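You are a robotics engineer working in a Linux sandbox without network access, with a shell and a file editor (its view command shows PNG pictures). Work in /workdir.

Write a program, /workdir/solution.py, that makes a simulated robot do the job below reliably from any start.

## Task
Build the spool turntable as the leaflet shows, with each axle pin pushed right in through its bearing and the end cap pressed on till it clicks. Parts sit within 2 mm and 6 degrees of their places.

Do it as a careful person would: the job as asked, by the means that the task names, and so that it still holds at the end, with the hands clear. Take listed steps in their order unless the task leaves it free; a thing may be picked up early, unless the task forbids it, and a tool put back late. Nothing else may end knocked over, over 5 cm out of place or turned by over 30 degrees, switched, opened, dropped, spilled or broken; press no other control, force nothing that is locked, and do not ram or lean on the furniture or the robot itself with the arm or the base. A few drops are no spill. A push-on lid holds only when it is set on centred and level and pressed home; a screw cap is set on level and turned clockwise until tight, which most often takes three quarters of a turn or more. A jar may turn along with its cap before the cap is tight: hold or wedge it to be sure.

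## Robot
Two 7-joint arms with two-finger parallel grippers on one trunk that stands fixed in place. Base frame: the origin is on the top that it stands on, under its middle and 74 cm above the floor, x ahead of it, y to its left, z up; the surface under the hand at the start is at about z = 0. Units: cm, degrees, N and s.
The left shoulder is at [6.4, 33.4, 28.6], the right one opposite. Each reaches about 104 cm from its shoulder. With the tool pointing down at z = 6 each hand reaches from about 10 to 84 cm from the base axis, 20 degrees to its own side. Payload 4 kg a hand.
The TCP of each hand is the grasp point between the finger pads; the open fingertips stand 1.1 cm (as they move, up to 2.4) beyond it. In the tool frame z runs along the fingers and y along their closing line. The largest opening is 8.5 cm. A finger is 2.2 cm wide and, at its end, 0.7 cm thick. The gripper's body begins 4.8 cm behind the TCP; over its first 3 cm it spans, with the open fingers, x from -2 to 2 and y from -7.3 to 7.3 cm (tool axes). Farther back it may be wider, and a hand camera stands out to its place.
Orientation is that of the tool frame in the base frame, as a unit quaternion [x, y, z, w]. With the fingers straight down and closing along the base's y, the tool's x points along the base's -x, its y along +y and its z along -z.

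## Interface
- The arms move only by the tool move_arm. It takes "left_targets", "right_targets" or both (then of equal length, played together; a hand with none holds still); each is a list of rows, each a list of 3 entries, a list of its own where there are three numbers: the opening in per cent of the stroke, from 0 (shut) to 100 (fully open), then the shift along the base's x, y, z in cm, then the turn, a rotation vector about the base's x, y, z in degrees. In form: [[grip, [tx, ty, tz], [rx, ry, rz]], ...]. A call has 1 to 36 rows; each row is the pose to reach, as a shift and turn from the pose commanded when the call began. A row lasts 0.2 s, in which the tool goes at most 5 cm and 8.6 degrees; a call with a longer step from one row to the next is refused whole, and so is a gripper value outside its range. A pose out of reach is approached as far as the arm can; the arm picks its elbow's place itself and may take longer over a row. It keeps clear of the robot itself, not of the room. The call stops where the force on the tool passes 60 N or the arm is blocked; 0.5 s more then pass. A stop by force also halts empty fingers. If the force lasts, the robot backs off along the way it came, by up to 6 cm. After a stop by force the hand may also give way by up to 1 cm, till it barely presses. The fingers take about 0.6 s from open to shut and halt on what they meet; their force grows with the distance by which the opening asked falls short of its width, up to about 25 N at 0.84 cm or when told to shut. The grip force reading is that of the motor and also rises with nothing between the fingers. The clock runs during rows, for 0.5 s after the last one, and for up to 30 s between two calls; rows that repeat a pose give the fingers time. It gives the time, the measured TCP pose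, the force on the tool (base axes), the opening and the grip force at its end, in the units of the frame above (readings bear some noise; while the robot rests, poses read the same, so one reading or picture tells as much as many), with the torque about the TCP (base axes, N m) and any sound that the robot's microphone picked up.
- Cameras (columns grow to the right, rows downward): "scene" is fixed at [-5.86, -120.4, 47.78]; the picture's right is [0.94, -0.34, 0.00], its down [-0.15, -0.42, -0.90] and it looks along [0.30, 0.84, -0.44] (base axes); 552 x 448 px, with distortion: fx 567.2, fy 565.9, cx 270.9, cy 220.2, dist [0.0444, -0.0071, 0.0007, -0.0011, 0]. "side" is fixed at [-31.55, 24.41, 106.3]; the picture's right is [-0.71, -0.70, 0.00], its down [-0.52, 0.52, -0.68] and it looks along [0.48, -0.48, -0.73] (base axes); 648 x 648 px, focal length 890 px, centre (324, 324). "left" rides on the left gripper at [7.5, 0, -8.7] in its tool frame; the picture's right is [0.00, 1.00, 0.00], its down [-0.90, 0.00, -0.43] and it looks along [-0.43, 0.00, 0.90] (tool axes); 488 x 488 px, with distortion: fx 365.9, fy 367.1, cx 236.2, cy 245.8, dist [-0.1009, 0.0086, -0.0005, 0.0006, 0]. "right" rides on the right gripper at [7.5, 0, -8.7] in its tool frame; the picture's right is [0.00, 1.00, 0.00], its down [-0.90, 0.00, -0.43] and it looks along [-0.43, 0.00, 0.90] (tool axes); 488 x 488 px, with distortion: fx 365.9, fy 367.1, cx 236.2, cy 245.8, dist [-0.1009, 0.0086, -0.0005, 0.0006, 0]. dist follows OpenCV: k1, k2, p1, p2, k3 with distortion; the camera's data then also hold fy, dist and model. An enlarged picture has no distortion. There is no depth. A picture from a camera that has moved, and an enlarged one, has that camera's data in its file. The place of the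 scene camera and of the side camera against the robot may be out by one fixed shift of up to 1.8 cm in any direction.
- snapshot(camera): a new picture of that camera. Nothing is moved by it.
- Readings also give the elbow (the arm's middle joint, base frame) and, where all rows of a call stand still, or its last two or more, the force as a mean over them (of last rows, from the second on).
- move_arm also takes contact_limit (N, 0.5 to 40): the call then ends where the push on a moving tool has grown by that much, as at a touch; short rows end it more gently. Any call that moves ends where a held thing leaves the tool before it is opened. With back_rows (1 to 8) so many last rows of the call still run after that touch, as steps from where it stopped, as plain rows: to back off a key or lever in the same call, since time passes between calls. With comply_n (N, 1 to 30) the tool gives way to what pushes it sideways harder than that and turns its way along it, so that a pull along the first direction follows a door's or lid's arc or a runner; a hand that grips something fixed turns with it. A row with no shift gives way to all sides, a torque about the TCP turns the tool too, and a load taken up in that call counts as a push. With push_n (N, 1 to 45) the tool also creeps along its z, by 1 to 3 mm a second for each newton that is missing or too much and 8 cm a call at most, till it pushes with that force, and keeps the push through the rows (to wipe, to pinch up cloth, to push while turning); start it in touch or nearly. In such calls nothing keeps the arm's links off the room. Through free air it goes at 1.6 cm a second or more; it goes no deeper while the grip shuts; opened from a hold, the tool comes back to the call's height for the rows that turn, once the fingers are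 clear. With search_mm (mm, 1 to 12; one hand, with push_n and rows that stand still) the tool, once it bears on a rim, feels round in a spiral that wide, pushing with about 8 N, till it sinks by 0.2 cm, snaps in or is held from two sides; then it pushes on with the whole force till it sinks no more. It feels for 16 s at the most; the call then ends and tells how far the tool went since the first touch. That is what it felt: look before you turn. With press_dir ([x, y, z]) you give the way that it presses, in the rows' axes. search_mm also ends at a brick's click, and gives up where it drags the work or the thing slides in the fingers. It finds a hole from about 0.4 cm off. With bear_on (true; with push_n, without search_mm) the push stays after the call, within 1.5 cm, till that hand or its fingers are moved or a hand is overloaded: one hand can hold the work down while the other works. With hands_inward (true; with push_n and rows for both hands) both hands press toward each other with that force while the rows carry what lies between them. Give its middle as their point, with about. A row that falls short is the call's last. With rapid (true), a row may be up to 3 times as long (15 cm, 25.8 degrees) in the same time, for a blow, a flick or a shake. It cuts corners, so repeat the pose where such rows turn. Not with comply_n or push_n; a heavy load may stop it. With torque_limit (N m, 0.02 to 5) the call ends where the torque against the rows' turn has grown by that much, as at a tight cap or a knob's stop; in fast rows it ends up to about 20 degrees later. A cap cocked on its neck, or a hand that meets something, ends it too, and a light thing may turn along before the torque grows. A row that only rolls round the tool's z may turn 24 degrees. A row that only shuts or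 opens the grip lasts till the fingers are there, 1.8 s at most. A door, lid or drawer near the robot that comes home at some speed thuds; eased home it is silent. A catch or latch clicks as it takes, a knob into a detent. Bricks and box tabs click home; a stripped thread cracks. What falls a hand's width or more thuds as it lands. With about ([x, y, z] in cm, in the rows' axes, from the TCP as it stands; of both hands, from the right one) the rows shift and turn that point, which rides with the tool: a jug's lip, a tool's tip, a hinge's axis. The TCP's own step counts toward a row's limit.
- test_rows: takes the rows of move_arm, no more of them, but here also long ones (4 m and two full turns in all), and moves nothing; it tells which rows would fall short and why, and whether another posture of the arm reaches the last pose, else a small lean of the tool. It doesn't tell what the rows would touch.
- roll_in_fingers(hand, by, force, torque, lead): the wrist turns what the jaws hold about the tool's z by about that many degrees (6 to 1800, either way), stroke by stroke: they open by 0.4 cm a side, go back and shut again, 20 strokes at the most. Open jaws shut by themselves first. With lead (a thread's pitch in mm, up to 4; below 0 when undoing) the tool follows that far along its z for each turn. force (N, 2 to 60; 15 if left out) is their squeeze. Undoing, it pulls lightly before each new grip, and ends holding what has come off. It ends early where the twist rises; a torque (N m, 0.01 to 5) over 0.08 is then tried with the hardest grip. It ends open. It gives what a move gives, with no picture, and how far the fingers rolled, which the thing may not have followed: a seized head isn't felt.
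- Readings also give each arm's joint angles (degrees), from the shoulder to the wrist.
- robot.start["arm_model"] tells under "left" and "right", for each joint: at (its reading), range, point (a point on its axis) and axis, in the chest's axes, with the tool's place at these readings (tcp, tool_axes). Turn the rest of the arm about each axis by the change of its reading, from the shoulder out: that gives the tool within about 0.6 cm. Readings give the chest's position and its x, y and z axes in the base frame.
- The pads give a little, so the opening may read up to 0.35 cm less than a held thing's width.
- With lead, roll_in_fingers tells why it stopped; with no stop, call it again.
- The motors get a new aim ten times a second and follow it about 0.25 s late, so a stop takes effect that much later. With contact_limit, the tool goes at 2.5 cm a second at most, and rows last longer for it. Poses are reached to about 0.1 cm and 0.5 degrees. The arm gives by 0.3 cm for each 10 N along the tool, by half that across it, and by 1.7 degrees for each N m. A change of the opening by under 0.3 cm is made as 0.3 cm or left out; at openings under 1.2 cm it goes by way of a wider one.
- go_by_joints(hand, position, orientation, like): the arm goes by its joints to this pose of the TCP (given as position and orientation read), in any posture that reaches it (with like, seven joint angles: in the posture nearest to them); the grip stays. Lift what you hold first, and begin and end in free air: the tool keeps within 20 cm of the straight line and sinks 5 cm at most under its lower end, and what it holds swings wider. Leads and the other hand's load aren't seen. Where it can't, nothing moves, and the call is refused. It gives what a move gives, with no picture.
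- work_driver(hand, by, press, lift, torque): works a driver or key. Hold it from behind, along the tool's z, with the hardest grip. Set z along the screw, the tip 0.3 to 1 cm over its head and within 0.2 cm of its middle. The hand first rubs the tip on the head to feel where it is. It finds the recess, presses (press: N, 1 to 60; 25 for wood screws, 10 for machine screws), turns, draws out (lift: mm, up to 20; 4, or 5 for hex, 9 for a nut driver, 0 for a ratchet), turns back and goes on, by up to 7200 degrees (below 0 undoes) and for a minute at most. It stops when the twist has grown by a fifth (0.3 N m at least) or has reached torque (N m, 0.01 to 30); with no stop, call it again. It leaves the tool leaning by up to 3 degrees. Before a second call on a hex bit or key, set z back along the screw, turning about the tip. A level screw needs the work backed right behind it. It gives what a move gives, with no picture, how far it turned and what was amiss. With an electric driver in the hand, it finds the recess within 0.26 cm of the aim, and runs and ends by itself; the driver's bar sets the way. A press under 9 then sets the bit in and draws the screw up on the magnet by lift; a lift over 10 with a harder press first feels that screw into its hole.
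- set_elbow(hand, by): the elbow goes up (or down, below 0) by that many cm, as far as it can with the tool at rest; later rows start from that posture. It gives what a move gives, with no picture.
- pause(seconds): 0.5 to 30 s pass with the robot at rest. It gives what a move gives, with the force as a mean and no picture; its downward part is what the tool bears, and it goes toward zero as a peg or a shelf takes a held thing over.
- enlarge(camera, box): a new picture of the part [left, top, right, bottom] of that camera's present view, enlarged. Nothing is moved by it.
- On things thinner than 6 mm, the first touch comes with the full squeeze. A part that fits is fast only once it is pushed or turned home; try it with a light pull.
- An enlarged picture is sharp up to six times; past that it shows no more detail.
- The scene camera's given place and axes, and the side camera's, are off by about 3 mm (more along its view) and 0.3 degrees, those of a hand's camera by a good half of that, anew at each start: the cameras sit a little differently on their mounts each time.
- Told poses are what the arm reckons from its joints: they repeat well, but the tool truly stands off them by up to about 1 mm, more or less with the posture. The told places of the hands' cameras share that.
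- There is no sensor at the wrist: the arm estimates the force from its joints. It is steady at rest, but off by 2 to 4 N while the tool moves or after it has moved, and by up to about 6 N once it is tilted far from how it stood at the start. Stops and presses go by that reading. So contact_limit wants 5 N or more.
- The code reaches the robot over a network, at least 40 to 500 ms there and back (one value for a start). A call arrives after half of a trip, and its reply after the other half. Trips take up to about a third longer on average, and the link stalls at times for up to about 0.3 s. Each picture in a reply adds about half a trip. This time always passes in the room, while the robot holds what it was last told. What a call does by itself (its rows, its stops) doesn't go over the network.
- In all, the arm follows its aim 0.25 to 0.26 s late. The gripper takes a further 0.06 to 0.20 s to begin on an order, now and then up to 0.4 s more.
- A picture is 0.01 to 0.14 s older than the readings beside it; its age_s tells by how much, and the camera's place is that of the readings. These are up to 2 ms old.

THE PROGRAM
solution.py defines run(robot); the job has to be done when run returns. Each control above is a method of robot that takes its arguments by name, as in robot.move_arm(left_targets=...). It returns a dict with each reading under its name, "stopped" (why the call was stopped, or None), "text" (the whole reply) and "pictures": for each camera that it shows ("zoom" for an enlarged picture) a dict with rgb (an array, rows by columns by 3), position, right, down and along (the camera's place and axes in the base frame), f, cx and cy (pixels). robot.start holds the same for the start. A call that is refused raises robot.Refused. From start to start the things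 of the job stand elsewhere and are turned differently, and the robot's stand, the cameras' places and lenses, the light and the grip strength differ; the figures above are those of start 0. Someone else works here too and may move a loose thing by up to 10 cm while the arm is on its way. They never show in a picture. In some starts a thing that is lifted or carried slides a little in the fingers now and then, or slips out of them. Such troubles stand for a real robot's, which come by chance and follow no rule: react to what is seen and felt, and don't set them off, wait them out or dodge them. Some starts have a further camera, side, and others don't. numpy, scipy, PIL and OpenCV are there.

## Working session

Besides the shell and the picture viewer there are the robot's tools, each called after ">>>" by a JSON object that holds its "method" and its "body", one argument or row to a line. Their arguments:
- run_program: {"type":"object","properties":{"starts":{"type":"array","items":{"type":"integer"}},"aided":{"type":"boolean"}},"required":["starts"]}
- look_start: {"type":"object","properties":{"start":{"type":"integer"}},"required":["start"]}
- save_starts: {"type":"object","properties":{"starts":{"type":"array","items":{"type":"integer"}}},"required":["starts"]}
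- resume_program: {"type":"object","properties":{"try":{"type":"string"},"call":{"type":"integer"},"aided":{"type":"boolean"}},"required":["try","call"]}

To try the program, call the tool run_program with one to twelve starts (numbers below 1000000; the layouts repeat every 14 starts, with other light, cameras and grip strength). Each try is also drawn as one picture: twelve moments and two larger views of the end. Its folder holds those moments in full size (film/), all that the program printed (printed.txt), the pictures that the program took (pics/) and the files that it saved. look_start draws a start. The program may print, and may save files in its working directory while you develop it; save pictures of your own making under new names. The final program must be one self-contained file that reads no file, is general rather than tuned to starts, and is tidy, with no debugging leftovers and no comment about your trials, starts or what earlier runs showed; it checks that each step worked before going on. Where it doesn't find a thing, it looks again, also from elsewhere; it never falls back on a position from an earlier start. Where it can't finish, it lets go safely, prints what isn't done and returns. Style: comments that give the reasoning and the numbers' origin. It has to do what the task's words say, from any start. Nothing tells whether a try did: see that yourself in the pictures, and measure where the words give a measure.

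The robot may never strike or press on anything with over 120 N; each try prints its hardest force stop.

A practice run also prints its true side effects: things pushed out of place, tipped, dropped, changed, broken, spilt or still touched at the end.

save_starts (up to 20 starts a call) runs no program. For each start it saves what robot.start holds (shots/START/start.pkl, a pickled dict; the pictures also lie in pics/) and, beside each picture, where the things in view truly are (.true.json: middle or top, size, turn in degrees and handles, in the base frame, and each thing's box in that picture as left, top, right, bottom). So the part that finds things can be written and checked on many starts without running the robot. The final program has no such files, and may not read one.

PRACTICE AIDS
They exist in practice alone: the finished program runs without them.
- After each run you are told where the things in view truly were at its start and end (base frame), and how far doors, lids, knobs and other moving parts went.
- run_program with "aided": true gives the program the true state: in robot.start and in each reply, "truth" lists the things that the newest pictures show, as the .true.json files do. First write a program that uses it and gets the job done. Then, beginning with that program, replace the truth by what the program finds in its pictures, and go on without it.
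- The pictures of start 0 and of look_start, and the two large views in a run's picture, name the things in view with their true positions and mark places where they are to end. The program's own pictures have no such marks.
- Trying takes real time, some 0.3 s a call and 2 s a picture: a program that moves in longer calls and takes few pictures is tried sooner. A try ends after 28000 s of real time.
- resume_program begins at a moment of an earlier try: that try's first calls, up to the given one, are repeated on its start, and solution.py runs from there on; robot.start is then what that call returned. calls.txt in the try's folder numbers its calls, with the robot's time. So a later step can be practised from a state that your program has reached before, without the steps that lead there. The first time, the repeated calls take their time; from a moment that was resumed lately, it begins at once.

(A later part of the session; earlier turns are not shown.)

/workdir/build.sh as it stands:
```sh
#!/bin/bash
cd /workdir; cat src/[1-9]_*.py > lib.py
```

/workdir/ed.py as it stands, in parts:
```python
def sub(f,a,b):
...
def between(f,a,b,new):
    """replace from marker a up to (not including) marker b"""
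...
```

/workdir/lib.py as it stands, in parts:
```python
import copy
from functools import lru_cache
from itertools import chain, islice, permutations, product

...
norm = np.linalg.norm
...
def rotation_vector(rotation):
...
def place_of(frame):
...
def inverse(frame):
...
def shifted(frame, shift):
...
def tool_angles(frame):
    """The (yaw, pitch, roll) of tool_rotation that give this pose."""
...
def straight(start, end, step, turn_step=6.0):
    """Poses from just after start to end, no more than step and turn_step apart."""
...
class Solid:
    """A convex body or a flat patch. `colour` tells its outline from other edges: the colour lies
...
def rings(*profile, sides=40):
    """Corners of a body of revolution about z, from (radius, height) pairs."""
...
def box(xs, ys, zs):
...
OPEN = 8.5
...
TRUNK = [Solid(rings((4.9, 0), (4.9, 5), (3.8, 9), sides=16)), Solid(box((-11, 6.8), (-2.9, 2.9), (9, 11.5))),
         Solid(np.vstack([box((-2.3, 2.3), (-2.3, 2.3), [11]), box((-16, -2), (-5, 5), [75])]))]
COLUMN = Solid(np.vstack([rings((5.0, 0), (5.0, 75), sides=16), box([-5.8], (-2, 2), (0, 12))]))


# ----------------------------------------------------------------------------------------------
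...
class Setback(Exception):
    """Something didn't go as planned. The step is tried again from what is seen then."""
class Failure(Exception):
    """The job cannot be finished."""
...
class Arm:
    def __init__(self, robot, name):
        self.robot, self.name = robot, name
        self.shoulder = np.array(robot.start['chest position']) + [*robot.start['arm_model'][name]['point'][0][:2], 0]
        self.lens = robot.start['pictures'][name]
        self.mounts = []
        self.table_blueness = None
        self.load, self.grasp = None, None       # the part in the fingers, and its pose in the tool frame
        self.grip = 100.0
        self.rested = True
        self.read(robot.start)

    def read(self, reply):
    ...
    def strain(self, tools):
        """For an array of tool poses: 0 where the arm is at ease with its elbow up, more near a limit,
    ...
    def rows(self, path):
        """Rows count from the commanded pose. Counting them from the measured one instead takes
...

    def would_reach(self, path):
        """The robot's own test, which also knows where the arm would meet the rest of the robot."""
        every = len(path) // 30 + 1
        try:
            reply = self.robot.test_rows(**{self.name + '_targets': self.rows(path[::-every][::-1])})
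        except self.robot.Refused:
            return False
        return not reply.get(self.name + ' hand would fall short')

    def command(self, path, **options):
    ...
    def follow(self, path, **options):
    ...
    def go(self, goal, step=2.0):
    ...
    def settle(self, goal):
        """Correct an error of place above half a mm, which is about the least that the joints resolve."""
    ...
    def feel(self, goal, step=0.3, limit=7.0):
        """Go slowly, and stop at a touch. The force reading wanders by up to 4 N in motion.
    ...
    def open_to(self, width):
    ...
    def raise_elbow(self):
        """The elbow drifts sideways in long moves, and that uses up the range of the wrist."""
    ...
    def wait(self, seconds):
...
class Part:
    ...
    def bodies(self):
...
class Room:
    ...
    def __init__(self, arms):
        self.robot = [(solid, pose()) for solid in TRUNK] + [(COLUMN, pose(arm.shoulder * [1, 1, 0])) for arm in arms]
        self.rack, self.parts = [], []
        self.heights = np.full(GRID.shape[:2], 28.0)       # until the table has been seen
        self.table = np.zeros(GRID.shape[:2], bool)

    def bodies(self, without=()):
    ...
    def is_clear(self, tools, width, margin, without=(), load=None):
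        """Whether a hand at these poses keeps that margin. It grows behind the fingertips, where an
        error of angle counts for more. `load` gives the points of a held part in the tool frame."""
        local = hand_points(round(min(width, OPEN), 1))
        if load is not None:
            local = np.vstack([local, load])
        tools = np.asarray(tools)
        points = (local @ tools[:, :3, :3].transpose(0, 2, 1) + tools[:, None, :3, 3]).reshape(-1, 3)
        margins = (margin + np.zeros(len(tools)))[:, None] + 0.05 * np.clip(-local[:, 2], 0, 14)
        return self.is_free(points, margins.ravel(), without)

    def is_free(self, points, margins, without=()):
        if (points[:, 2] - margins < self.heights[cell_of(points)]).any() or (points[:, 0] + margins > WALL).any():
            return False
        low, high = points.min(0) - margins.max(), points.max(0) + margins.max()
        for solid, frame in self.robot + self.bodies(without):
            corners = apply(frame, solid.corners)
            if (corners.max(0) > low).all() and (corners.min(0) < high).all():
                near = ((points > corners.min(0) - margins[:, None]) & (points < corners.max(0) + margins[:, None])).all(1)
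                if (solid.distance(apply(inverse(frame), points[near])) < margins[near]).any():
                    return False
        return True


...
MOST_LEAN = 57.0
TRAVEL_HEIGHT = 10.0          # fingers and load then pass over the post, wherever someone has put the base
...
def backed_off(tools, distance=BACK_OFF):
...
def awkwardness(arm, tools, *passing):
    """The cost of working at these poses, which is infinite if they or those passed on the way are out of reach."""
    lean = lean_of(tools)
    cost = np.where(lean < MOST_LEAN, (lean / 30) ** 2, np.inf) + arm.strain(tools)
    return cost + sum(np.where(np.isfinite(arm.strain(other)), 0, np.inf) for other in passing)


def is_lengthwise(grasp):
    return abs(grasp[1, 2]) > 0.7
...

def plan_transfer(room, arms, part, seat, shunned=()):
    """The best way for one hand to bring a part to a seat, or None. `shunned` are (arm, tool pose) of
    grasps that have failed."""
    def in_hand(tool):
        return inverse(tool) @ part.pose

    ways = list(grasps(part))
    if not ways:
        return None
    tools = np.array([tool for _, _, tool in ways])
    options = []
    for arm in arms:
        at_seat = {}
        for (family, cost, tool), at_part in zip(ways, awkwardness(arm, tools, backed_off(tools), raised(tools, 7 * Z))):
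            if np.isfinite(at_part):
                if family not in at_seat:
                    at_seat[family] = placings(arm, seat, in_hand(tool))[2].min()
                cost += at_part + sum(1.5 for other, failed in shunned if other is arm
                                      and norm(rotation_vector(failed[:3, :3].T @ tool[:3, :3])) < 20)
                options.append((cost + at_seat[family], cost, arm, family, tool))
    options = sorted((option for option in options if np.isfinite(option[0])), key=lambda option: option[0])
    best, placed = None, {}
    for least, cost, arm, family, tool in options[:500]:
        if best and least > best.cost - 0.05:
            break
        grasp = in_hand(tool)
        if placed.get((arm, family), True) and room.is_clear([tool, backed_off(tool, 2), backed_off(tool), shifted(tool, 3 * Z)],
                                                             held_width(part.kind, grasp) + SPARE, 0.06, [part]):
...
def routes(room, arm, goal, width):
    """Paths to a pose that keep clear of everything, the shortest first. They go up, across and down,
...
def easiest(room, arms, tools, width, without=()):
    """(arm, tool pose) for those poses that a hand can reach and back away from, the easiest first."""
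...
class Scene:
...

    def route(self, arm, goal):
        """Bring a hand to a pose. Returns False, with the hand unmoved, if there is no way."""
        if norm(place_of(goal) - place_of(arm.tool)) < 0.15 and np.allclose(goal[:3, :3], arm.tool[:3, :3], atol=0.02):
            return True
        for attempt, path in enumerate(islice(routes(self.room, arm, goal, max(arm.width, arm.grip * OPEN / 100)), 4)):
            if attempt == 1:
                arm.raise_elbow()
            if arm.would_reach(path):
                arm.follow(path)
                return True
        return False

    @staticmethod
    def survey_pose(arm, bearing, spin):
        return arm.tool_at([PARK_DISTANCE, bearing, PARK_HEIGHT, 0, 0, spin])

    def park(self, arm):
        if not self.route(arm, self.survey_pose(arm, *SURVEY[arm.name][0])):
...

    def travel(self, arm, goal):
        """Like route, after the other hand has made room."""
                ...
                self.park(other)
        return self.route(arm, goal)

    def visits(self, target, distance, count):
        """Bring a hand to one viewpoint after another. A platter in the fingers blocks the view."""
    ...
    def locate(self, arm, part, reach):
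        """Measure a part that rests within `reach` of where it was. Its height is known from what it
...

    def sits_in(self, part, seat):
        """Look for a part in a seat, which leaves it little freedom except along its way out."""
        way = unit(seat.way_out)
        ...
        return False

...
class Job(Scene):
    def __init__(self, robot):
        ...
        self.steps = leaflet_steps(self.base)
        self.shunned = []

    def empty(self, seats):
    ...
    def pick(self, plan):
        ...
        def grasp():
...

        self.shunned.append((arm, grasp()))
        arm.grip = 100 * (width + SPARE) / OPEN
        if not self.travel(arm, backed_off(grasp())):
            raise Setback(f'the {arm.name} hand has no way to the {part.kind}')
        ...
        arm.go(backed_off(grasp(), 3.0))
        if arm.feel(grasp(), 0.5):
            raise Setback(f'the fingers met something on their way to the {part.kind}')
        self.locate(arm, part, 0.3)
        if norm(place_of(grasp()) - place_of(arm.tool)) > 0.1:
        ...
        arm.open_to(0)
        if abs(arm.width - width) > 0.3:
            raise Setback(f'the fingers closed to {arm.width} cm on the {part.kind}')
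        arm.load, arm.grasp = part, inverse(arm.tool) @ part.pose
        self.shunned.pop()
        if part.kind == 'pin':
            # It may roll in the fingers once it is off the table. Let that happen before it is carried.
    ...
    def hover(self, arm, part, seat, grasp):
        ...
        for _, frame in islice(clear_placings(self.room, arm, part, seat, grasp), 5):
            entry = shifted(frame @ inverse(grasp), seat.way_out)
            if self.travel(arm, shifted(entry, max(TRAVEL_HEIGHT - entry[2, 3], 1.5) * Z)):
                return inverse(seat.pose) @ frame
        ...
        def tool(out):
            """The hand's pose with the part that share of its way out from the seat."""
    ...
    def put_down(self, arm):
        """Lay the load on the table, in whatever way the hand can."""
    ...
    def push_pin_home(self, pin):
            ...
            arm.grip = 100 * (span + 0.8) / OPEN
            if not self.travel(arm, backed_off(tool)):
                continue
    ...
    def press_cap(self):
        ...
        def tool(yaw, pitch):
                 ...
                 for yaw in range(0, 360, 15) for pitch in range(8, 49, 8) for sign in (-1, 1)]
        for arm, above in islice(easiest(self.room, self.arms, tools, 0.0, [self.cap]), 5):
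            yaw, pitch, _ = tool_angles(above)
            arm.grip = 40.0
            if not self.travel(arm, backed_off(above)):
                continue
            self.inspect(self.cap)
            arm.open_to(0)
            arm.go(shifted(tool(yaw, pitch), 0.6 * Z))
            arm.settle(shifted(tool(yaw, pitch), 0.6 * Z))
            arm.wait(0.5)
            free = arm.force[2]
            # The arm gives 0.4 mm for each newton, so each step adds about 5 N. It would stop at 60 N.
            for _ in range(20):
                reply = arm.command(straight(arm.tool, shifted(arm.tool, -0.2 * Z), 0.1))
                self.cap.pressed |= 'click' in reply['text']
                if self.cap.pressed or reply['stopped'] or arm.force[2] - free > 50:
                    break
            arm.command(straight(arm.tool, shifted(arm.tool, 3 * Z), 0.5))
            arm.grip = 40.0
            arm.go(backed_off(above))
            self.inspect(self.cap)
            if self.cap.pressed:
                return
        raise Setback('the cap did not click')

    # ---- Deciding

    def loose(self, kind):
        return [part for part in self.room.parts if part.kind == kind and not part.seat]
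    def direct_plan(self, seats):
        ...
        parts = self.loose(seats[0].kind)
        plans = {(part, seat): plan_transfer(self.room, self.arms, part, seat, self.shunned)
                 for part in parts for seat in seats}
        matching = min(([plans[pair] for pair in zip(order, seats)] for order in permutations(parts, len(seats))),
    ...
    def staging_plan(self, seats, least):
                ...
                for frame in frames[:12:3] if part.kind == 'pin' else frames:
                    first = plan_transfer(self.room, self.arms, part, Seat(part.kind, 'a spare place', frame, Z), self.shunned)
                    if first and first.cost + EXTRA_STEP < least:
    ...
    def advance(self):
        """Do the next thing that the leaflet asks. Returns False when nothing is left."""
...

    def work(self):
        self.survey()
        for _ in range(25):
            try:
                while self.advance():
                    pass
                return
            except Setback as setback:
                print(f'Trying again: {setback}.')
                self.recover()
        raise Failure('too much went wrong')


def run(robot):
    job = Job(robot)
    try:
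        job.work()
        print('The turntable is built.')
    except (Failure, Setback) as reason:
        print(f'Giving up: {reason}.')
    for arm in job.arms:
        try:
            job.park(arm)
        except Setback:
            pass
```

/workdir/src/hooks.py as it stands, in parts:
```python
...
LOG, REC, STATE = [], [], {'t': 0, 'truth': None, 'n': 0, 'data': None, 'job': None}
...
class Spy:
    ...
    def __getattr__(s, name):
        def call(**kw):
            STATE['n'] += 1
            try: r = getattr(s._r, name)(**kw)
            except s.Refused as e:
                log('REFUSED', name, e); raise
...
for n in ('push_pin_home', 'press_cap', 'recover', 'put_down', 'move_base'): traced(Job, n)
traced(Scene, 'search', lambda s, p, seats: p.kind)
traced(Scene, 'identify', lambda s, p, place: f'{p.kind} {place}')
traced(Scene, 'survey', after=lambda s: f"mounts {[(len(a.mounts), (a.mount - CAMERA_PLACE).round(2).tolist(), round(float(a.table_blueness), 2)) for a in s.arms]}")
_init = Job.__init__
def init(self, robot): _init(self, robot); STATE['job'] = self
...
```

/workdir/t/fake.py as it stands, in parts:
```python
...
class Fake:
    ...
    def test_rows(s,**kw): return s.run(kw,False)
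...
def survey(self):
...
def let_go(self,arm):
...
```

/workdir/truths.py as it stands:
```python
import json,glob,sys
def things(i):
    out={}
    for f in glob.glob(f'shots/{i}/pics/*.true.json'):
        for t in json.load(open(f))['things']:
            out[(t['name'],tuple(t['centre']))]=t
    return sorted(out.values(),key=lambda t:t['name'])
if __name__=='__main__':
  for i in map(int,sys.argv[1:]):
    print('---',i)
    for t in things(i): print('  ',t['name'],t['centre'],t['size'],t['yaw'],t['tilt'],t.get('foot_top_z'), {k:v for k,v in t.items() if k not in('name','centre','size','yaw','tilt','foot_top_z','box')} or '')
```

```bash
cd /workdir && cat t/fake.py; cat lg dev.sh py ed.py rv.py; ls runs; nproc
```

```text
# dev: kinematic stand-in for the robot, with perfect sight. ./py t/fake.py LAYOUT[:SEED] ...
import sys,time,io,contextlib
from vt import *
from truths import things
from harness import world
EXTRA={3:[dict(name='end cap',centre=[6.8,-41.4,.8],yaw=0,tilt=0)],12:[dict(name='axle pin',centre=[5.8,-18.3,.7],yaw=157,tilt=90)]}
class Refused(Exception): pass
class Kin:
    def __init__(s,m,chest):
        s.at=np.array(m['at']); s.q=s.at.copy(); s.lim=np.array(m['range']); s.p=np.array(m['point'])+chest; s.a=[unit(np.array(a)) for a in m['axis']]
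        s.T0=pose(np.array(m['tcp'])+chest,Rotation.from_matrix(np.array(m['tool_axes']).T).as_matrix()); s.cmd=s.T0.copy(); s.w=8.5; s.held=None
    def fk(s,q):
        T=np.eye(4); J=[]
        for p,a,d in zip(s.p,s.a,q-s.at):
            J.append((apply(T,p),T[:3,:3]@a)); R=turn(a,d); T=T@pose(p-R@p,R)
        T=T@s.T0
        return T,np.array([np.r_[np.cross(a,T[:3,3]-p),a*30] for p,a in J]).T
    def ik(s,q,G):
        q=q.copy()
        for _ in range(12):
            T,J=s.fk(q); e=np.r_[G[:3,3]-T[:3,3],30*np.radians(rotation_vector(G[:3,:3]@T[:3,:3].T))]
            if norm(e)<.01: break
            q=np.clip(q+np.degrees(J.T@np.linalg.solve(J@J.T+.5*np.eye(6),e*min(1,1.5/norm(e)))),*s.lim.T)
        return q,norm(e)
class Fake:
    Refused=Refused
    def __init__(s,i,seed):
        s.start=pickle.load(open(f'shots/{i}/start.pkl','rb')); s.rng=np.random.RandomState(seed); s.seed=seed; s.t=0; s.notes=[]
        s.k={h:Kin(s.start['arm_model'][h],np.array(s.start['chest position'])) for h in('left','right')}
        ts=things(i)+EXTRA.get(i,[]); s.parts=[Part(k,true_pose(t,k)) for k,n in NAMES.items() for t in ts if t['name']==n]
        _,s.room,_=world(i); s.room.parts=s.parts; s.base=s.parts[0]; s.movers=int(seed>0); s.nclose=0; s.when=s.rng.randint(0,9)
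    def reply(s,text='',stopped=None):
        r=dict(text=text,stopped=stopped,t=s.t)
        for h,k in s.k.items():
            T=k.fk(k.q)[0]; r.update({h+'_position':T[:3,3],h+'_orientation':Rotation.from_matrix(T[:3,:3]).as_quat(),h+'_width':k.w,h+'_contact_force':[0,0,0],h+'_joint angles':k.q})
            if k.held:
                if k.held is s.base: s.move(s.base,T@k.g)
                k.held.pose=T@k.g
        return r
    def on_base(s): return [p for p in s.parts if p is not s.base and level_distance(place_of(p.pose),place_of(s.base.pose))<6.3 and not any(k.held is p for k in s.k.values())]
    def move(s,p,F):
        D=F@inverse(p.pose)
        for o in [p]+(s.on_base() if p is s.base else []): o.pose=D@o.pose
    def coworker(s,p):
        for _ in range(200):
            F=pose(place_of(p.pose)+heading(s.rng.rand()*360)*s.rng.uniform(4,10),turn(Z,s.rng.uniform(-25,25))@p.pose[:3,:3])
            if p.kind=='bearing': F=resting_poses('bearing',place_of(F))[0]
            pts=apply(F,PART_POINTS[p.kind]); pts[:,2]=np.maximum(pts[:,2],1.6)
            if s.room.is_free(pts,np.full(len(pts),1.5),[p]+(s.on_base() if p is s.base else [])): s.notes.append(f'moved {p.kind} to {place_of(F).round()}'); s.move(p,F); return
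    def run(s,kw,commit):
        h='left' if 'left_targets' in kw else 'right'; k=s.k[h]; q=k.q; prev=k.cmd; short=False
        for g,t,r in kw[h+'_targets']:
            G=pose(k.cmd[:3,3]+t,Rotation.from_rotvec(r,degrees=True).as_matrix()@k.cmd[:3,:3])
            if commit and (norm(G[:3,3]-prev[:3,3])>5 or norm(rotation_vector(G[:3,:3]@prev[:3,:3].T))>8.6): raise Refused('step')
            q,e=k.ik(q,G); short|=e>.3; prev=G
        if not commit: return {h+' hand would fall short':short,'text':''}
        assert len(kw[h+'_targets'])<=36
        k.q=q; T=k.cmd=k.fk(q)[0]; s.t+=.6+.2*len(kw[h+'_targets']); w=g*.085; text=''
        if short: s.notes.append('SHORT')
        if abs(q[2])>95 or q[1]<0: s.notes.append(f'FLIP {q.round()}')
        if k.held and w>k.w: k.held=None
        if not k.held:
            if g==0 and k.w>0:
                near=[p for p in s.parts if norm(apply(p.pose,GRIPS[p.kind][1]*Z)-apply(T,1.7*Z))<2.0 and k.w>held_width(p.kind,inverse(T)@p.pose)>k.w-1.4]
                if near:
                    p=k.held=near[0]; k.g=inverse(T)@p.pose; w=held_width(p.kind,k.g); s.nclose+=1
                    if p.kind=='pin' and w<2 and s.rng.rand()<.5: w=1.4; k.g=shifted(k.g@SPINS[4],.25*Z)
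            k.w=max(w,3.47) if 2.9<w<3.1 and k.w>4 else w
            if k.w==0 and T[2,3]<9.2: text='click'
        return s.reply(text)
    def move_arm(s,**kw): return s.run(kw,True)
    def test_rows(s,**kw): return s.run(kw,False)
    def pause(s,seconds): s.t+=seconds; return s.reply()
    def set_elbow(s,hand,by):
        k=s.k[hand]; G=k.fk(k.q)[0]
        while abs(k.q[2])>30:
            n=np.linalg.svd(k.fk(k.q)[1])[2][-1]; q,e=k.ik(k.q-3*n*np.sign(n[2]*k.q[2]),G)
            if abs(q[2])>abs(k.q[2])-.1: break
            k.q=q
        return s.reply()
def sight(self,arm,part,guesses,spread,reach,axes=None,shape=None):
    F=arm.robot; who=sys._getframe(1).f_code.co_name
    p=min((p for p in F.parts if p.kind==part.kind),key=lambda p:norm(place_of(p.pose)-place_of(guesses[0])))
    if F.movers and F.nclose>=F.when and who=='locate' and not part.seat and (p is F.base or F.rng.rand()<.5): F.movers=0; F.coworker(p)
    if norm(place_of(p.pose)-place_of(guesses[0]))>reach+(1.5 if who=='identify' else .4): return Fit(guesses[0])
    T=p.pose
    if part.kind!='base' and who!='identify':
        T=min([T@f@sp for f in([pose(),FLIP] if part.kind=='bearing' else [pose()]) for sp in (SPINS[::8] if part.kind=='pin' else [None] ) for sp in [sp if sp is not None else pose(rotation=turn(Z,azimuth((inverse(T@f)@guesses[0])[:3,0])))]],key=lambda t:norm(t-guesses[0]))
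    return Fit(T,1,10)
def survey(self):
    F=self.arms[0].robot
    for arm in self.arms:
        arm.go(shifted(arm.tool, max(PARK_HEIGHT - arm.tool[2, 3], 0) * Z), 3.0); arm.go(self.survey_pose(arm, *arm.coordinates(arm.tool)[[1, 5]]), 3.0)
    n=len(self.sweep(0))
    if n<10: F.notes.append(f'only {n} views')
    self.room.heights=F.room.heights; self.room.table=(GRID[...,1]>-68)&(GRID[...,0]>-5)&(GRID[...,0]<42); self.room.rack=F.room.rack
    for b,p in zip(self.bearings,[p for p in F.parts if p.kind=='bearing']): b.pose,b.found=p.pose.copy(),True
    for kind in('base','pin','platter','cap'):
        for a,p in zip([p for p in self.room.parts if p.kind==kind],[p for p in F.parts if p.kind==kind]):
            if not self.identify(a,place_of(p.pose)[:2]): F.notes.append('unseen '+kind)
def search(self,part,seats):
    F=self.arms[0].robot; known=[o for o in self.room.parts if o.found and o.kind==part.kind]
    p=[p for p in F.parts if p.kind==part.kind and all(norm(place_of(p.pose)-place_of(o.pose))>.5 for o in known if not o.seat) and (p is F.base or p not in F.on_base())][0]
    if not self.identify(part,place_of(p.pose)[:2]): raise Failure('search '+part.kind)
Scene.sight=sight; Scene.survey=survey; Scene.search=search; Arm.look=lambda s,*a:None
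_pick=Job.pick; _lg=Job.let_go
def pick(self,plan):
    a=tool_angles(plan.part.pose@inverse(plan.grasp)); plan.arm.robot.seq.append(f"{plan.part.kind[:2].upper() if is_lengthwise(plan.grasp) else plan.part.kind[:2]}{plan.arm.name[0].upper()}{plan.cost:.1f}{'' if plan.seat.holder else '*'+(str([round(norm(place_of(plan.seat.pose)-place_of(plan.part.pose))),round(wrap(azimuth(plan.seat.pose[:3,0])-azimuth(plan.part.pose[:3,0])))]) if plan.part.kind=='base' else '')}({a[1]:.0f},{a[2]:.0f}"); _pick(self,plan)
def let_go(self,arm):
    a=tool_angles(arm.tool); flat='!' if arm.load and arm.load.kind=='pin' and abs((azimuth(arm.load.pose[2])+60)%60-30)>5 else ''
    arm.robot.seq[-1]+=f">{a[1]:.0f},{a[2]:.0f}{flat})"; _lg(self,arm)
Job.pick=pick; Job.let_go=let_go
def one(arg):
    i,seed=(list(map(int,arg.split(':')))+[0])[:2]; F=Fake(i,seed); F.seq=[]; t=time.time(); out=io.StringIO()
    with contextlib.redirect_stdout(out): run(F)
    o=[l for l in out.getvalue().split('\n') if l and 'built' not in l]
    from collections import Counter
    return f"{arg} {'OK' if 'built' in out.getvalue() else 'FAIL'} {time.time()-t:.0f}s t={F.t:.0f} {' '.join([x for x in F.seq if not x.startswith('be') or VV][:14]) if VERB or 'built' not in out.getvalue() else len(F.seq)} {list(dict.fromkeys(F.notes))[:3] or ''} {[f'{n}x{l[:70]}' for l,n in Counter(x.replace('Trying again: ','') for x in o).items()] or ''}"
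VV='-vv' in sys.argv; VERB=VV or '-v' in sys.argv
if __name__=='__main__':
    from multiprocessing import Pool
    with Pool(2) as p:
        for l in p.imap(one,[a for a in sys.argv[1:] if a[0]!='-']): print(l,flush=True)
#!/bin/bash
# lg RUN [from] [to]: condensed log
f=$(ls -d /workdir/runs/$1* | head -1)/log.txt
awk -v a=${2:-0} -v b=${3:-99999} '$1>=a && $1<=b' $f | sed -E 's/^ *([0-9]+) +([0-9]+)\.[0-9] +/\1 \2 /; s/  +/ /g; s/ [0-9.]+s$//; s/\[ /[/g; s/ \]/]/g; s/-0\. /0 /g; s/([^0-9])0\.([0-9])/\1.\2/g' 
#!/bin/bash
# dev build: library + logging hooks
cd /workdir; ./build.sh; cat lib.py src/hooks.py > solution.py; python3 -m py_compile solution.py
#!/bin/bash
cd /workdir; ./build.sh; PYTHONPATH=$PYTHONPATH:/workdir exec python3 "$@"
def sub(f,a,b):
    import glob
    f=glob.glob(f'/workdir/src/{f}*.py')[0]
    s=open(f).read(); assert s.count(a)==1,(f,a,s.count(a)); open(f,'w').write(s.replace(a,b))
def between(f,a,b,new):
    """replace from marker a up to (not including) marker b"""
    import glob
    f=glob.glob(f'/workdir/src/{f}*.py')[0]
    s=open(f).read(); assert s.count(a)==1,(f,a,s.count(a)); i=s.index(a); j=s.index(b,i+1) if b else len(s); open(f,'w').write(s[:i]+new+s[j:])
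# dev: view recorded pictures of a run: rv.py RUN "[ids]" cols size
import sys
from vt import *
def loadrec(run):
    d=pickle.load(open(glob.glob(f'runs/{run}*')[0]+'/rec.pkl','rb')); return d
def P_of(r):
    d=dict(r['data']); d['rgb']=cv2.imdecode(d['rgb'],1); return Picture(d,r['tool'],r['width'],r['mount'])
def others_of(r):
    o=[(s,f) for k,f in r.get('parts',[]) for s in SHAPES[k] if s.faces is not None]
    return o+([(s,r['rack']) for s in RACK] if r.get('rack') is not None else [])
if __name__=='__main__':
    R=loadrec(sys.argv[1])['rec']; ims=[]
    for i in eval(sys.argv[2]):
        r=R[i]; P=P_of(r)
        ims.append(draw(P,[(SHAPES[r['kind']],r['result'])] if r['kind'] and len(sys.argv)<6 else [],others_of(r),1,f"{i} {r['who']} {r.get('support',0):.2f}"))
    sheet(ims,int(sys.argv[3]),int(sys.argv[4]))
002_start0
003_start0
004_start8
005_start8
006_start8
007_start4
008_start8
009_start8
010_start8
011_start0
011_start11
011_start12
011_start3
011_start5
011_start6
011_start9
012_start6
013_start10
014_start10
015_start10
016_start12
016_start5
016_start6
017_start0
017_start1
017_start10
017_start11
017_start13
017_start2
017_start3
017_start4
017_start6
017_start7
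017_start8
017_start9
018_start4
019_start4
020_start4
021_start4
022_start2
2
```

```bash
cd /workdir && grep -n "PRESS_CAP" runs/021_start4/log.txt | head -3; ./lg 021 490 545 | cut -c1-200
```

```text
438: 510  597.9 PRESS_CAP 
573: 644  726.0 PRESS_CAP 
708: 778  852.0 PRESS_CAP 
491 578 see#132 measure_load r cap s=.93 L=6 d=[.01 0. -.02] a=.1 z=2.69 err [-.05 -.14 -.01] T [9.4, -42.2, 2.7] y134 t0
491 578 PLACE the end cap
493 584 mv r 24 [19.9 -30.46 10.65] [-120 29 0] F [-.4 -2.3 -1.2] w 2.21 q [27 23 -11 138 20 48 5] 
494 586 mv r 6 [19.38 -25.85 10.69] [-93 29 -1] F [.3 -1.9 .2] w 2.21 q [42 24 -20 138 26 50 4] 
496 587 see#133 measure_load r cap s=1.00 L=5 d=[-.03 0 -.01] a=.2 z=8.61 err [.04 .07 .01] T [19.3, -26.5, 8.6] y-63 t1
497 587 see#134 locate r platter s=.87 L=57 d=[-.03 .01 -.02] a=.3 z=2.71 err [-.01 .08 .01] T [19.3, -26.4, 3.8] y36 t0
498 588 mv r 1 [19.29 -25.74 10.66] [-93 30 -1] F [-.3 -2.3 2.4] w 2.21 q [42 25 -20 137 26 50 3] 
499 589 mv r 3 feel [19.38 -25.75 9.23] [-92 29 0] F [0. -1.4 2.3] w 2.21 q [43 27 -18 139 29 47 0] 
501 590 see#135 measure_load r cap s=.98 L=5 d=[.02 0 .03] a=.1 z=7.18 err [-.02 .07 -.02] T [19.4, -26.4, 7.2] y-63 t1
502 590 see#136 locate r platter s=.90 L=50 d=[.02 -.02 -.01] a=.1 z=2.72 err [.01 .06 .02] T [19.3, -26.4, 3.8] y36 t0
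503 591 mv r 1 [19.39 -25.85 9.24] [-93 29 0] F [.2 -1.9 2.] w 2.21 q [43 27 -18 139 29 47 0] 
504 592 mv r 1 [19.32 -25.77 9.26] [-93 29 -1] F [.9 -2.1 1.9] w 2.21 q [43 27 -19 138 28 47 1] 
505 593 mv r 5 feel [19.36 -25.77 7.93] [-92 29 0] F [-.4 -3.2 2.2] w 2.21 q [44 30 -17 139 31 44 -2] 
506 595 mv r 2 [19.36 -25.77 7.93] [-92 29 0] F [-.5 -3.3 2.1] w 2.8 q [44 30 -17 139 31 44 -2] 
507 596 mv r 6 [19.47 -23.29 12.31] [-92 29 0] F [-.3 -3.9 -.4] w 2.8 q [43 23 -22 133 23 56 4] 
507 596 INSPECT cap
509 597 see#137 locate r platter s=.92 L=52 d=[-.04 .03 -.04] a=.1 z=2.69 err [-.03 .09 -.01] T [19.3, -26.4, 3.8] y36 t0
510 597 see#138 sits_in r cap s=1.00 L=8 d=[.01 .01 -.06] a=1.2 z=5.83 err [.02 .06 -.07] T [19.3, -26.4, 5.9] y-63 t0
510 597 -> misfit the end cap [-.06 .02 1.2]
510 597 PRESS_CAP 
512 601 mv r 13 [20.28 -25.8 14.58] [-150 16 0] F [0. -.5 -2.2] w 3.39 q [20 9 -8 136 2 51 0] 
512 601 INSPECT cap
514 602 see#139 locate r platter s=.95 L=59 d=[.06 -.02 -0.] a=.2 z=2.73 err [.03 .07 .03] T [19.3, -26.4, 3.8] y36 t0
515 602 see#140 sits_in r cap s=1.00 L=8 d=[0. 0 -.03] a=.8 z=5.87 err [.07 .03 -.03] T [19.3, -26.4, 5.9] y-63 t0
515 602 -> misfit the end cap [-.03 0. .66]
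516 604 mv r 2 [20.28 -25.8 14.58] [-150 16 0] F [0. -.5 -2.2] w .0 q [20 9 -8 136 2 51 0] 
517 605 mv r 3 [19.06 -26.57 9.81] [-150 16 0] F [.7 -1.1 -2.1] w .0 q [21 17 -8 142 5 37 -3] 
518 606 mv r 1 [19.18 -26.49 9.76] [-150 16 0] F [-.4 -.9 -.6] w .0 q [21 17 -8 142 5 37 -3] 
519 607 mv r 1 [19.06 -26.46 9.76] [-150 16 0] F [.9 -1.3 .2] w .0 q [21 17 -8 142 4 37 -3] 
521 609 mv r 2 [19.07 -26.56 9.61] [-150 16 0] F [.8 -.3 1.2] w .0 q [21 18 -8 142 4 37 -2] 
522 610 mv r 2 [19.09 -26.49 9.42] [-150 16 0] F [2.1 .5 -1.1] w .0 q [21 18 -8 142 4 36 -3] 
523 611 mv r 2 [19.12 -26.5 9.2] [-150 16 0] F [2.3 .3 -.4] w .0 q [21 18 -8 143 4 36 -3] 
524 612 mv r 2 [19.14 -26.49 9.17] [-150 16 0] F [1.6 .1 6.1] w .0 q [21 18 -8 143 5 36 -3] 
525 613 mv r 2 [19.13 -26.49 9.08] [-150 16 0] F [1.4 -.2 10.3] w .0 q [21 19 -8 143 5 35 -3] heard: snap
526 614 mv r 2 [19.13 -26.49 9.07] [-150 16 0] F [1.1 -.2 16.5] w .0 q [21 19 -8 143 5 35 -3] 
527 615 mv r 2 [19.13 -26.49 9.06] [-150 16 0] F [.8 -.3 19.8] w .0 q [21 19 -8 143 5 35 -3] 
528 616 mv r 2 [19.13 -26.49 9.05] [-150 16 0] F [.6 -.5 26.5] w .0 q [21 19 -8 143 5 35 -3] 
529 617 mv r 2 [19.12 -26.49 9.04] [-150 16 0] F [.4 -.7 33.1] w .0 q [21 19 -8 143 5 35 -3] 
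530 618 mv r 2 [19.12 -26.49 9.03] [-150 16 0] F [.3 -.9 39.7] w .0 q [21 19 -8 143 5 35 -3] 
531 619 mv r 2 [19.12 -26.49 9.03] [-150 16 0] F [.1 -1.1 46.2] w .0 q [21 19 -8 143 5 35 -3] 
532 620 mv r 2 [19.14 -26.46 9.] [-150 16 0] F [0. -1.3 52.8] w .0 q [21 19 -8 143 5 35 -3] 
533 622 mv r 7 [19.05 -26.49 10.41] [-150 16 0] F [1.2 -1.2 -.8] w .0 q [20 16 -8 142 4 39 -2] 
534 623 mv r 3 [20.24 -25.8 14.58] [-150 16 0] F [-.4 -.5 -.2] w 3.39 q [20 9 -9 136 2 51 0] 
534 623 INSPECT cap
536 624 see#141 locate r platter s=.95 L=59 d=[.01 .01 -.02] a=.3 z=2.71 err [.05 .08 .01] T [19.3, -26.4, 3.8] y36 t0
537 624 see#142 sits_in r cap s=1.00 L=8 d=[.02 0. -.17] a=.1 z=5.73 err [0 .04 -.07] T [19.4, -26.4, 5.8] y-63 t0
537 624 -> misfit the end cap [-.17 .02 .75]
539 626 mv r 7 [20.12 -25.54 14.53] [-135 16 0] F [-.1 -1.4 -1.6] w 3.39 q [22 9 -12 136 6 50 5] 
539 626 INSPECT cap
541 627 see#143 locate r platter s=.95 L=58 d=[-.02 0. 0.] a=.1 z=2.73 err [.03 .08 .03] T [19.3, -26.4, 3.8] y36 t0
542 627 see#144 sits_in r cap s=1.00 L=8 d=[.02 0. -.14] a=.8 z=5.75 err [-.02 .04 -.05] T [19.4, -26.4, 5.8] y-63 t0
542 627 -> misfit the end cap [-.14 .02 .33]
543 629 mv r 2 [20.11 -25.54 14.53] [-135 16 0] F [-.1 -1.4 -1.7] w .0 q [22 9 -12 136 6 50 5] 
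544 630 mv r 3 [19.11 -26.63 9.69] [-135 16 0] F [.2 -.5 .2] w .0 q [23 17 -11 143 10 37 2] 
545 631 mv r 1 [19.21 -26.52 9.71] [-135 16 0] F [.1 .4 .1] w .0 q [23 17 -11 143 10 37 2] 
```

```bash
cd /workdir && cat > /tmp/e1.py <<'EOF'
from ed import *
# guard round the columns
sub(2, """COLUMN = Solid(np.vstack([rings((5.0, 0), (5.0, 75), sides=16), box([-5.8], (-2, 2), (0, 12))]))""",
"""COLUMN = Solid(np.vstack([rings((5.0, 0), (5.0, 75), sides=16), box([-5.8], (-2, 2), (0, 12))]))
# The robot keeps its hands over a cm away from a column, and swings its elbow about if asked to go nearer.
COLUMN_GUARD = Solid(rings((5.8, 0), (5.8, 75), sides=16))""")
sub(6, """        self.rack, self.parts = [], []
""", """        self.guards = [(COLUMN_GUARD, frame) for _, frame in self.robot[len(TRUNK):]]
        self.rack, self.parts = [], []
""")
sub(6, """        return self.is_free(points, margins.ravel(), without)

    def is_free(self, points, margins, without=()):""", """        return self.is_free(points, margins.ravel(), without, self.guards)

    def is_free(self, points, margins, without=(), guards=()):""")
sub(6, "        for solid, frame in self.robot + self.bodies(without):\n            corners", "        for solid, frame in chain(guards, self.robot, self.bodies(without)):\n            corners")
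# shunning, for all kinds of poses
sub(6, """    cost = np.where(lean < MOST_LEAN, (lean / 30) ** 2, np.inf) + arm.strain(tools)
""", """    cost = np.where(lean < MOST_LEAN, (lean / 30) ** 2, np.inf) + arm.strain(tools)
    for failed in arm.shunned:
        alike = (tools[..., :3, :3] * failed[:3, :3]).sum((-2, -1)) > 1 + 2 * np.cos(np.radians(20))
        cost += 1.5 * (alike & (norm(tools[..., :3, 3] - place_of(failed), axis=-1) < 2.5))
""")
sub(6, '''def plan_transfer(room, arms, part, seat, shunned=()):
    """The best way for one hand to bring a part to a seat, or None. `shunned` are (arm, tool pose) of
    grasps that have failed."""''', '''def plan_transfer(room, arms, part, seat):
    """The best way for one hand to bring a part to a seat, or None."""''')
sub(6, """                cost += at_part + sum(1.5 for other, failed in shunned if other is arm
                                      and norm(rotation_vector(failed[:3, :3].T @ tool[:3, :3])) < 20)
                options.append((cost + at_seat[family], cost, arm, family, tool))""",
"""                options.append((cost + at_part + at_seat[family], cost + at_part, arm, family, tool))""")
sub(5, """        self.grip = 100.0
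        self.rested = True
        self.read(robot.start)""", """        self.grip = 100.0
        self.shunned = []                        # tool poses at which something has failed
        self.rested = True
        self.read(robot.start)""")
sub(5, '''    def would_reach(self, path):
        """The robot's own test, which also knows where the arm would meet the rest of the robot."""
        every = len(path) // 30 + 1
        try:
            reply = self.robot.test_rows(**{self.name + '_targets': self.rows(path[::-every][::-1])})''',
'''    def would_reach(self, path, then):
        """The robot's own test, which also knows where the arm would meet the rest of the robot."""
        every = len(path) // 30 + 1
        try:
            reply = self.robot.test_rows(**{self.name + '_targets': self.rows([*path[::-every][::-1], *then])})''')
between(7, "    def route(self, arm, goal):", "    @staticmethod", '''    def route(self, arm, goal, *then):
        """Bring a hand to a pose from which it can go on to the others. Returns False if there is no way."""
        if norm(place_of(goal) - place_of(arm.tool)) < 0.15 and np.allclose(goal[:3, :3], arm.tool[:3, :3], atol=0.02):
            return True
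        for attempt, path in enumerate(islice(routes(self.room, arm, goal, max(arm.width, arm.grip * OPEN / 100)), 4)):
            if attempt == 1:
                arm.raise_elbow()
            if arm.would_reach(path, then):
                arm.follow(path)
                return True
        arm.shunned.append([goal, *then][-1])
        return False

''')
sub(7, "    def travel(self, arm, goal):", "    def travel(self, arm, goal, *then):")
sub(7, "        return self.route(arm, goal)\n\n    def visits", "        return self.route(arm, goal, *then)\n\n    def visits")
sub(8, "        self.shunned = []\n", "")
sub(8, "        self.shunned.append((arm, grasp()))\n", "")
sub(8, "        self.shunned.pop()\n", "")
sub(8, "self.travel(arm, backed_off(grasp())):", "self.travel(arm, backed_off(grasp()), grasp()):")
sub(8, """        if arm.feel(grasp(), 0.5):
""", """        if arm.feel(grasp(), 0.5):
            arm.shunned.append(grasp())
""")
sub(8, """        if abs(arm.width - width) > 0.3:
""", """        if abs(arm.width - width) > 0.3:
            arm.shunned.append(grasp())
""")
sub(8, """            entry = shifted(frame @ inverse(grasp), seat.way_out)
            if self.travel(arm, shifted(entry, max(TRAVEL_HEIGHT - entry[2, 3], 1.5) * Z)):""",
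"""            tool = frame @ inverse(grasp)
            entry = shifted(tool, seat.way_out)
            if self.travel(arm, shifted(entry, max(TRAVEL_HEIGHT - entry[2, 3], 1.5) * Z), entry, tool):""")
sub(8, "            if not self.travel(arm, backed_off(tool)):", "            if not self.travel(arm, backed_off(tool), tool):")
sub(8, "part, seat, self.shunned)\n                 for part", "part, seat)\n                 for part")
sub(8, "frame, Z), self.shunned)", "frame, Z))")
between(8, "        for arm, above in islice(easiest(self.room, self.arms, tools, 0.0, [self.cap]), 5):", "    # ---- Deciding", '''        for arm, above in islice(easiest(self.room, self.arms, tools, 0.0, [self.cap]), 5):
            yaw, pitch, _ = tool_angles(above)
            arm.grip = 40.0
            if not self.travel(arm, backed_off(above), above):
                continue
            self.locate(arm, self.base, 0.8)
            arm.open_to(0)
            arm.go(shifted(tool(yaw, pitch), 0.6 * Z))
            arm.settle(shifted(tool(yaw, pitch), 0.6 * Z))
            arm.wait(0.5)
            free = arm.force[2]
            # The arm gives 0.3 mm for each newton, so a step adds under 7 N. No push fit takes over
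            # 45 N: a cap that bears more in silence has already clicked as it was set on.
            for _ in range(16):
                reply = arm.command(straight(arm.tool, shifted(arm.tool, -0.2 * Z), 0.1))
                self.cap.pressed = 'snap' in reply['text'] or 'click' in reply['text'] or arm.force[2] - free > 47
                if self.cap.pressed or reply['stopped'] or arm.tool[2, 3] < tool(yaw, pitch)[2, 3] - 0.6:
                    break
            self.cap.checked = False
            arm.command(straight(arm.tool, shifted(arm.tool, 3 * Z), 0.5))
            arm.grip = 40.0
            arm.go(backed_off(above))
            if not self.cap.pressed:
                raise Setback('the cap did not click')
            return
        raise Setback('no hand can get at the cap to press it')

''')
between(8, "    def work(self):", None, '''    def work(self):
        """A job without mishaps takes about 20 steps."""
        self.survey()
        for _ in range(70):
            try:
                if not self.advance():
                    return
            except Setback as setback:
                print(f'Trying again: {setback}.')
                self.recover()
        raise Failure('too much went wrong')

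    def stand_down(self):
        """Lay down whatever is still held, and take the hands away."""
        for arm in self.arms:
            with suppress(Setback):
                if arm.load:
                    self.put_down(arm)
            with suppress(Setback):
                if arm.load:
                    arm.feel(shifted(arm.tool, -arm.tool[2, 3] * Z))
                    self.let_go(arm)
        for arm in self.arms:
            with suppress(Setback):
                self.park(arm)

    def undone(self):
        return [f'fit {seat.name}' for seats in self.steps for seat in self.empty(seats)] + [
            f'push home {part.seat.name}' for part in [*self.pins, self.cap] if part.seat and not part.pressed]


def run(robot):
    job = Job(robot)
    try:
        job.work()
        print('The turntable is built.')
    except (Failure, Setback) as reason:
        print(f'Giving up, as {reason}. Still to do: {", ".join(job.undone())}.')
    job.stand_down()
''')
sub(1, "import copy\n", "import copy\nfrom contextlib import suppress\n")
sub('hooks', "            STATE['n'] += 1\n", "            STATE['n'] += 1\n            if STATE['n'] > 1100 or STATE.get('bad', 0) > 8: raise RuntimeError('dev guard')\n")
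sub('hooks', "_init = Job.__init__", """_recover = Job.recover
def recover(self): STATE['bad'] = STATE.get('bad', 0) + 1; _recover(self)
Job.recover = recover
_init = Job.__init__""")
sub('hooks', "lambda s, p, seats: p.kind)", "lambda s, p, *a: p.kind)")
EOF
python3 -c "import sys; sys.path.insert(0,'/workdir'); exec(open('/tmp/e1.py').read())"
export OMP_NUM_THREADS=1 OPENBLAS_NUM_THREADS=1; time ./py t/fake.py -v 0 1 2 3 4 5 6 7 8 9 10 11 12 13 | cut -c1-330
```

```text
0 OK 17s t=526 PIL0.5*(-0,-0>-0,-0) piR0.3(-0,0>0,-0)>-10,-0) baR0.1*[4, -95](8,0>8,0) PIL0.5*(0,0>-0,0) piR0.1(-0,0>0,-0)>0,-0) piL0.0*(0,0>-0,0) piR0.3(-0,0>-0,-0)>0,0) plR0.1(7,0>7,-0) caR0.1(8,0>7,-0)  
1 OK 9s t=370 piL0.1(0,0>-0,0)>-0,-0) piL0.4(-7,0>-8,-0)>0,0) piL1.6(-15,0>-15,0)>-10,-0) plR0.2(8,0>8,-0) caR0.2(7,0>8,-0)  
2 OK 9s t=390 piL0.0(0,0>0,0)>-0,-0) piL0.1(0,0>0,0)>-0,0) piL0.4(-7,0>-8,0)>0,-0) plR0.5(7,0>8,-0) caL0.5(15,0>15,-0)  
3 OK 19s t=445 baL0.1*[8, 70](-7,0>-8,0) piL0.1(0,0>0,0)>-0,-0) piL0.0*(0,0>0,-0) piR0.7(-0,0>-0,0)>-10,0) baR0.1*[0, -70](8,0>8,-0) piL0.8(0,0>-0,0)>-0,-0) plR0.1(8,0>8,0) caR3.1(38,0>37,0)  
4 OK 14s t=381 piL0.0(0,0>0,-0)>0,0) piL0.1(0,0>-0,0)>-0,-0) baL0.0*[0, -70](-0,0>-0,-0) piL0.7(-7,0>-7,0)>-0,-0) plR1.1(23,0>22,0) caR2.1(30,0>30,0)  
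5 OK 18s t=491 PIL1.6*(22,0>23,-0) piR0.2(-0,0>0,0)>-10,-0) baR0.1*[4, 150](8,0>7,0) piR0.7*(-7,0>-8,0) piR0.1(-0,0>0,-0)>-10,-0) PIR3.1*(38,0>0,-0) piR0.5(7,0>8,-0)>30,-0) plR0.1(8,0>7,0) caR0.0(0,0>-0,-0)  
6 OK 17s t=481 piL0.1(0,0>0,0)>0,0) PIL0.8*(8,0>7,0) piL0.0(-0,0>0,0)>-0,-0) baL0.0*[0, -45](0,0>0,0) piR5.0*(30,0>30,0) piL0.0(-0,0>0,-0)>-0,0) plR0.5(15,0>15,-0) caL0.1(0,0>-0,0)  
7 OK 9s t=395 piL0.0(0,0>-0,0)>-0,-0) piL0.5(-7,0>-8,0)>0,0) piL1.6(-15,0>-15,0)>-10,-0) plR0.4(7,0>8,0) caL0.1(7,0>7,-0)  
8 OK 8s t=355 piL0.0(0,0>0,0)>0,-0) piL0.0(0,0>0,0)>-0,0) piL0.8(0,0>-0,-0)>-0,0) plR0.4(8,0>8,0) caR0.9(15,0>15,0)  
9 OK 17s t=446 piL0.4(8,0>8,0)>-10,0) baR0.1*[4, 120](7,0>8,-0) piL0.9(0,0>-0,-0)>-10,0) PIR3.3*(37,0>0,-0) piR0.3(0,0>-0,0)>-10,-0) plR0.1(8,0>8,0) caR1.1(23,0>22,0)  
10 OK 20s t=483 baR0.3*[8, -70](15,0>15,0) piL0.5(8,0>7,-0)>-0,-0) piL0.0*(0,0>0,-0) piR0.3(-0,0>0,0)>-10,0) baR0.1*[0, -70](8,-0>8,-0) piL0.1(0,0>-0,0)>0,0) plR0.2(8,0>8,0) caR0.4(8,0>7,-0)  
11 OK 15s t=421 piL0.2(0,0>-0,0)>-0,-0) piL0.4(-7,0>-7,-0)>-0,-0) baL0.0*[0, -70](-0,0>0,-0) piL0.0(0,0>0,0)>-0,-0) plR0.8(15,-0>15,0) caL0.1(-0,0>-0,-0)  
12 OK 18s t=413 piL0.0(0,0>-0,0)>0,-0) baL0.0*[4, 0](-0,0>0,0) piL0.0(0,0>-0,0)>-0,-0) piL0.4(-7,0>-7,0)>-0,-0) plR0.7(15,0>15,0) caL1.4(23,0>22,0)  
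13 OK 18s t=469 piL0.8(0,0>-0,-0)>0,-0) baR0.6*[0, 95](23,0>22,-0) piL0.0(0,0>-0,-0)>0,-0) PIR3.1*(37,0>-0,-0) piR0.6(8,0>8,0)>-10,0) plR0.5(15,0>15,0) caR2.0(30,0>30,-0)  
real	1m50.111s
user	3m28.532s
sys	0m0.483s
```

```bash
cd /workdir && ./dev.sh
```

```text
(no output)
```

>>> {"method": "run_program", "body": {
  "starts": [1,8],
  "aided": true
}}

```text
start 1: the program ran to its end; ended at 684 s after 542 calls; force stops 0; side effects: none; picture: runs/023_start1/film.png
truly, at the start (base frame, cm): turntable base middle [28.0, -30.8, 3.0], turned 118.0 degrees; ball bearing middle [28.9, -9.8, 1.5], turned 0.0 degrees; axle pin middle [17.6, -18.2, 0.7], turned 146.0 degrees; ball bearing middle [28.9, -13.8, 1.5], turned 0.0 degrees; axle pin middle [1.5, -21.8, 0.7], turned 151.0 degrees; ball bearing middle [28.9, -17.8, 1.5], turned 0.0 degrees; axle pin middle [6.9, -13.7, 0.7], turned -153.0 degrees; ball bearing middle [29.0, -6.4, 1.6], turned -90.0 degrees; platter middle [28.9, -49.6, 1.1], turned -12.0 degrees; end cap middle [16.5, -56.6, 0.8], turned 154.0 degrees; leaflet middle [49.5, -36.9, 13.3], turned -90.0 degrees; leaflet middle [48.9, 32.0, 13.3], turned -90.0 degrees
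truly, at the end (base frame, cm): turntable base middle [28.2, -28.8, 3.0], turned 118.0 degrees; ball bearing middle [28.1, -33.8, 1.6], turned 179.0 degrees; axle pin middle [33.3, -26.1, 1.6], turned -67.0 degrees; ball bearing middle [24.0, -26.2, 1.6], turned -122.0 degrees; axle pin middle [23.3, -25.7, 1.6], turned -107.0 degrees; ball bearing middle [32.6, -26.5, 1.6], turned -62.0 degrees; axle pin middle [28.0, -34.6, 1.6], turned -1.0 degrees; ball bearing middle [28.2, -28.8, 3.2], turned 92.0 degrees; platter middle [28.2, -28.8, 3.8], turned 47.0 degrees; end cap middle [28.2, -28.8, 5.8], turned -138.0 degrees; clamp nut middle [25.3, 30.6, 7.0], turned -90.0 degrees; leaflet middle [48.9, 32.0, 13.3], turned -90.0 degrees; fan shroud middle [22.8, 32.0, 5.0], turned -90.0 degrees; new hot end middle [20.9, 32.0, 4.4], turned -90.0 degrees
Trying again: the pin stuck 0.4 cm short of its place.
Trying again: the base is not where it was.
Trying again: the base is not where it was.
Trying again: the pin is not in its place.
Trying again: the right arm stopped: stopped in row 1 (right hand): the held thing left the tool; the commanded pose is now the measured one.
The turntable is built.
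calls 542 t 684.0 pics 142 cpu 29

start 8: the program ran to its end; ended at 350 s after 244 calls; force stops 0; side effects: none; picture: runs/023_start8/film.png
truly, at the start (base frame, cm): turntable base middle [25.0, -21.3, 3.0], turned 7.0 degrees; ball bearing middle [28.9, 0.2, 1.5], turned 0.0 degrees; axle pin middle [20.7, -10.4, 0.7], turned -164.0 degrees; ball bearing middle [28.9, -3.8, 1.5], turned 0.0 degrees; axle pin middle [6.0, -11.1, 0.7], turned 165.0 degrees; ball bearing middle [28.9, -7.8, 1.5], turned 0.0 degrees; axle pin middle [17.1, -3.8, 0.7], turned 166.0 degrees; ball bearing middle [29.0, 3.6, 1.6], turned -90.0 degrees; platter middle [26.8, -42.8, 1.1], turned 174.0 degrees; end cap middle [16.3, -45.7, 0.8], turned 170.0 degrees; leaflet middle [49.4, -17.5, 13.3], turned -96.0 degrees
truly, at the end (base frame, cm): turntable base middle [24.9, -21.4, 3.0], turned 7.0 degrees; ball bearing middle [28.9, 0.2, 1.5], turned 0.0 degrees; axle pin middle [20.7, -10.4, 0.7], turned -164.0 degrees; ball bearing middle [23.1, -16.8, 1.5], turned 90.0 degrees; axle pin middle [6.0, -11.1, 0.7], turned 165.0 degrees; ball bearing middle [28.9, -18.4, 1.6], turned -13.0 degrees; axle pin middle [17.1, -3.8, 0.7], turned 166.0 degrees; ball bearing middle [29.0, 3.6, 1.6], turned -90.0 degrees; platter middle [26.8, -42.8, 1.1], turned 174.0 degrees; end cap middle [16.3, -45.7, 0.8], turned 170.0 degrees; leaflet middle [48.9, 42.0, 13.3], turned -90.0 degrees
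Trying again: the left arm stopped: stopped in row 20 (left hand): the held thing left the tool; the commanded pose is now the measured one.
Giving up, as the bearing cannot be found. Still to do: fit bearing 2 in its fork, fit bearing 3 in its fork, fit axle pin 1, fit axle pin 2, fit axle pin 3, fit the bearing on the post, fit the platter, fit the end cap.
calls 244 t 350.1 pics 56 cpu 13
```

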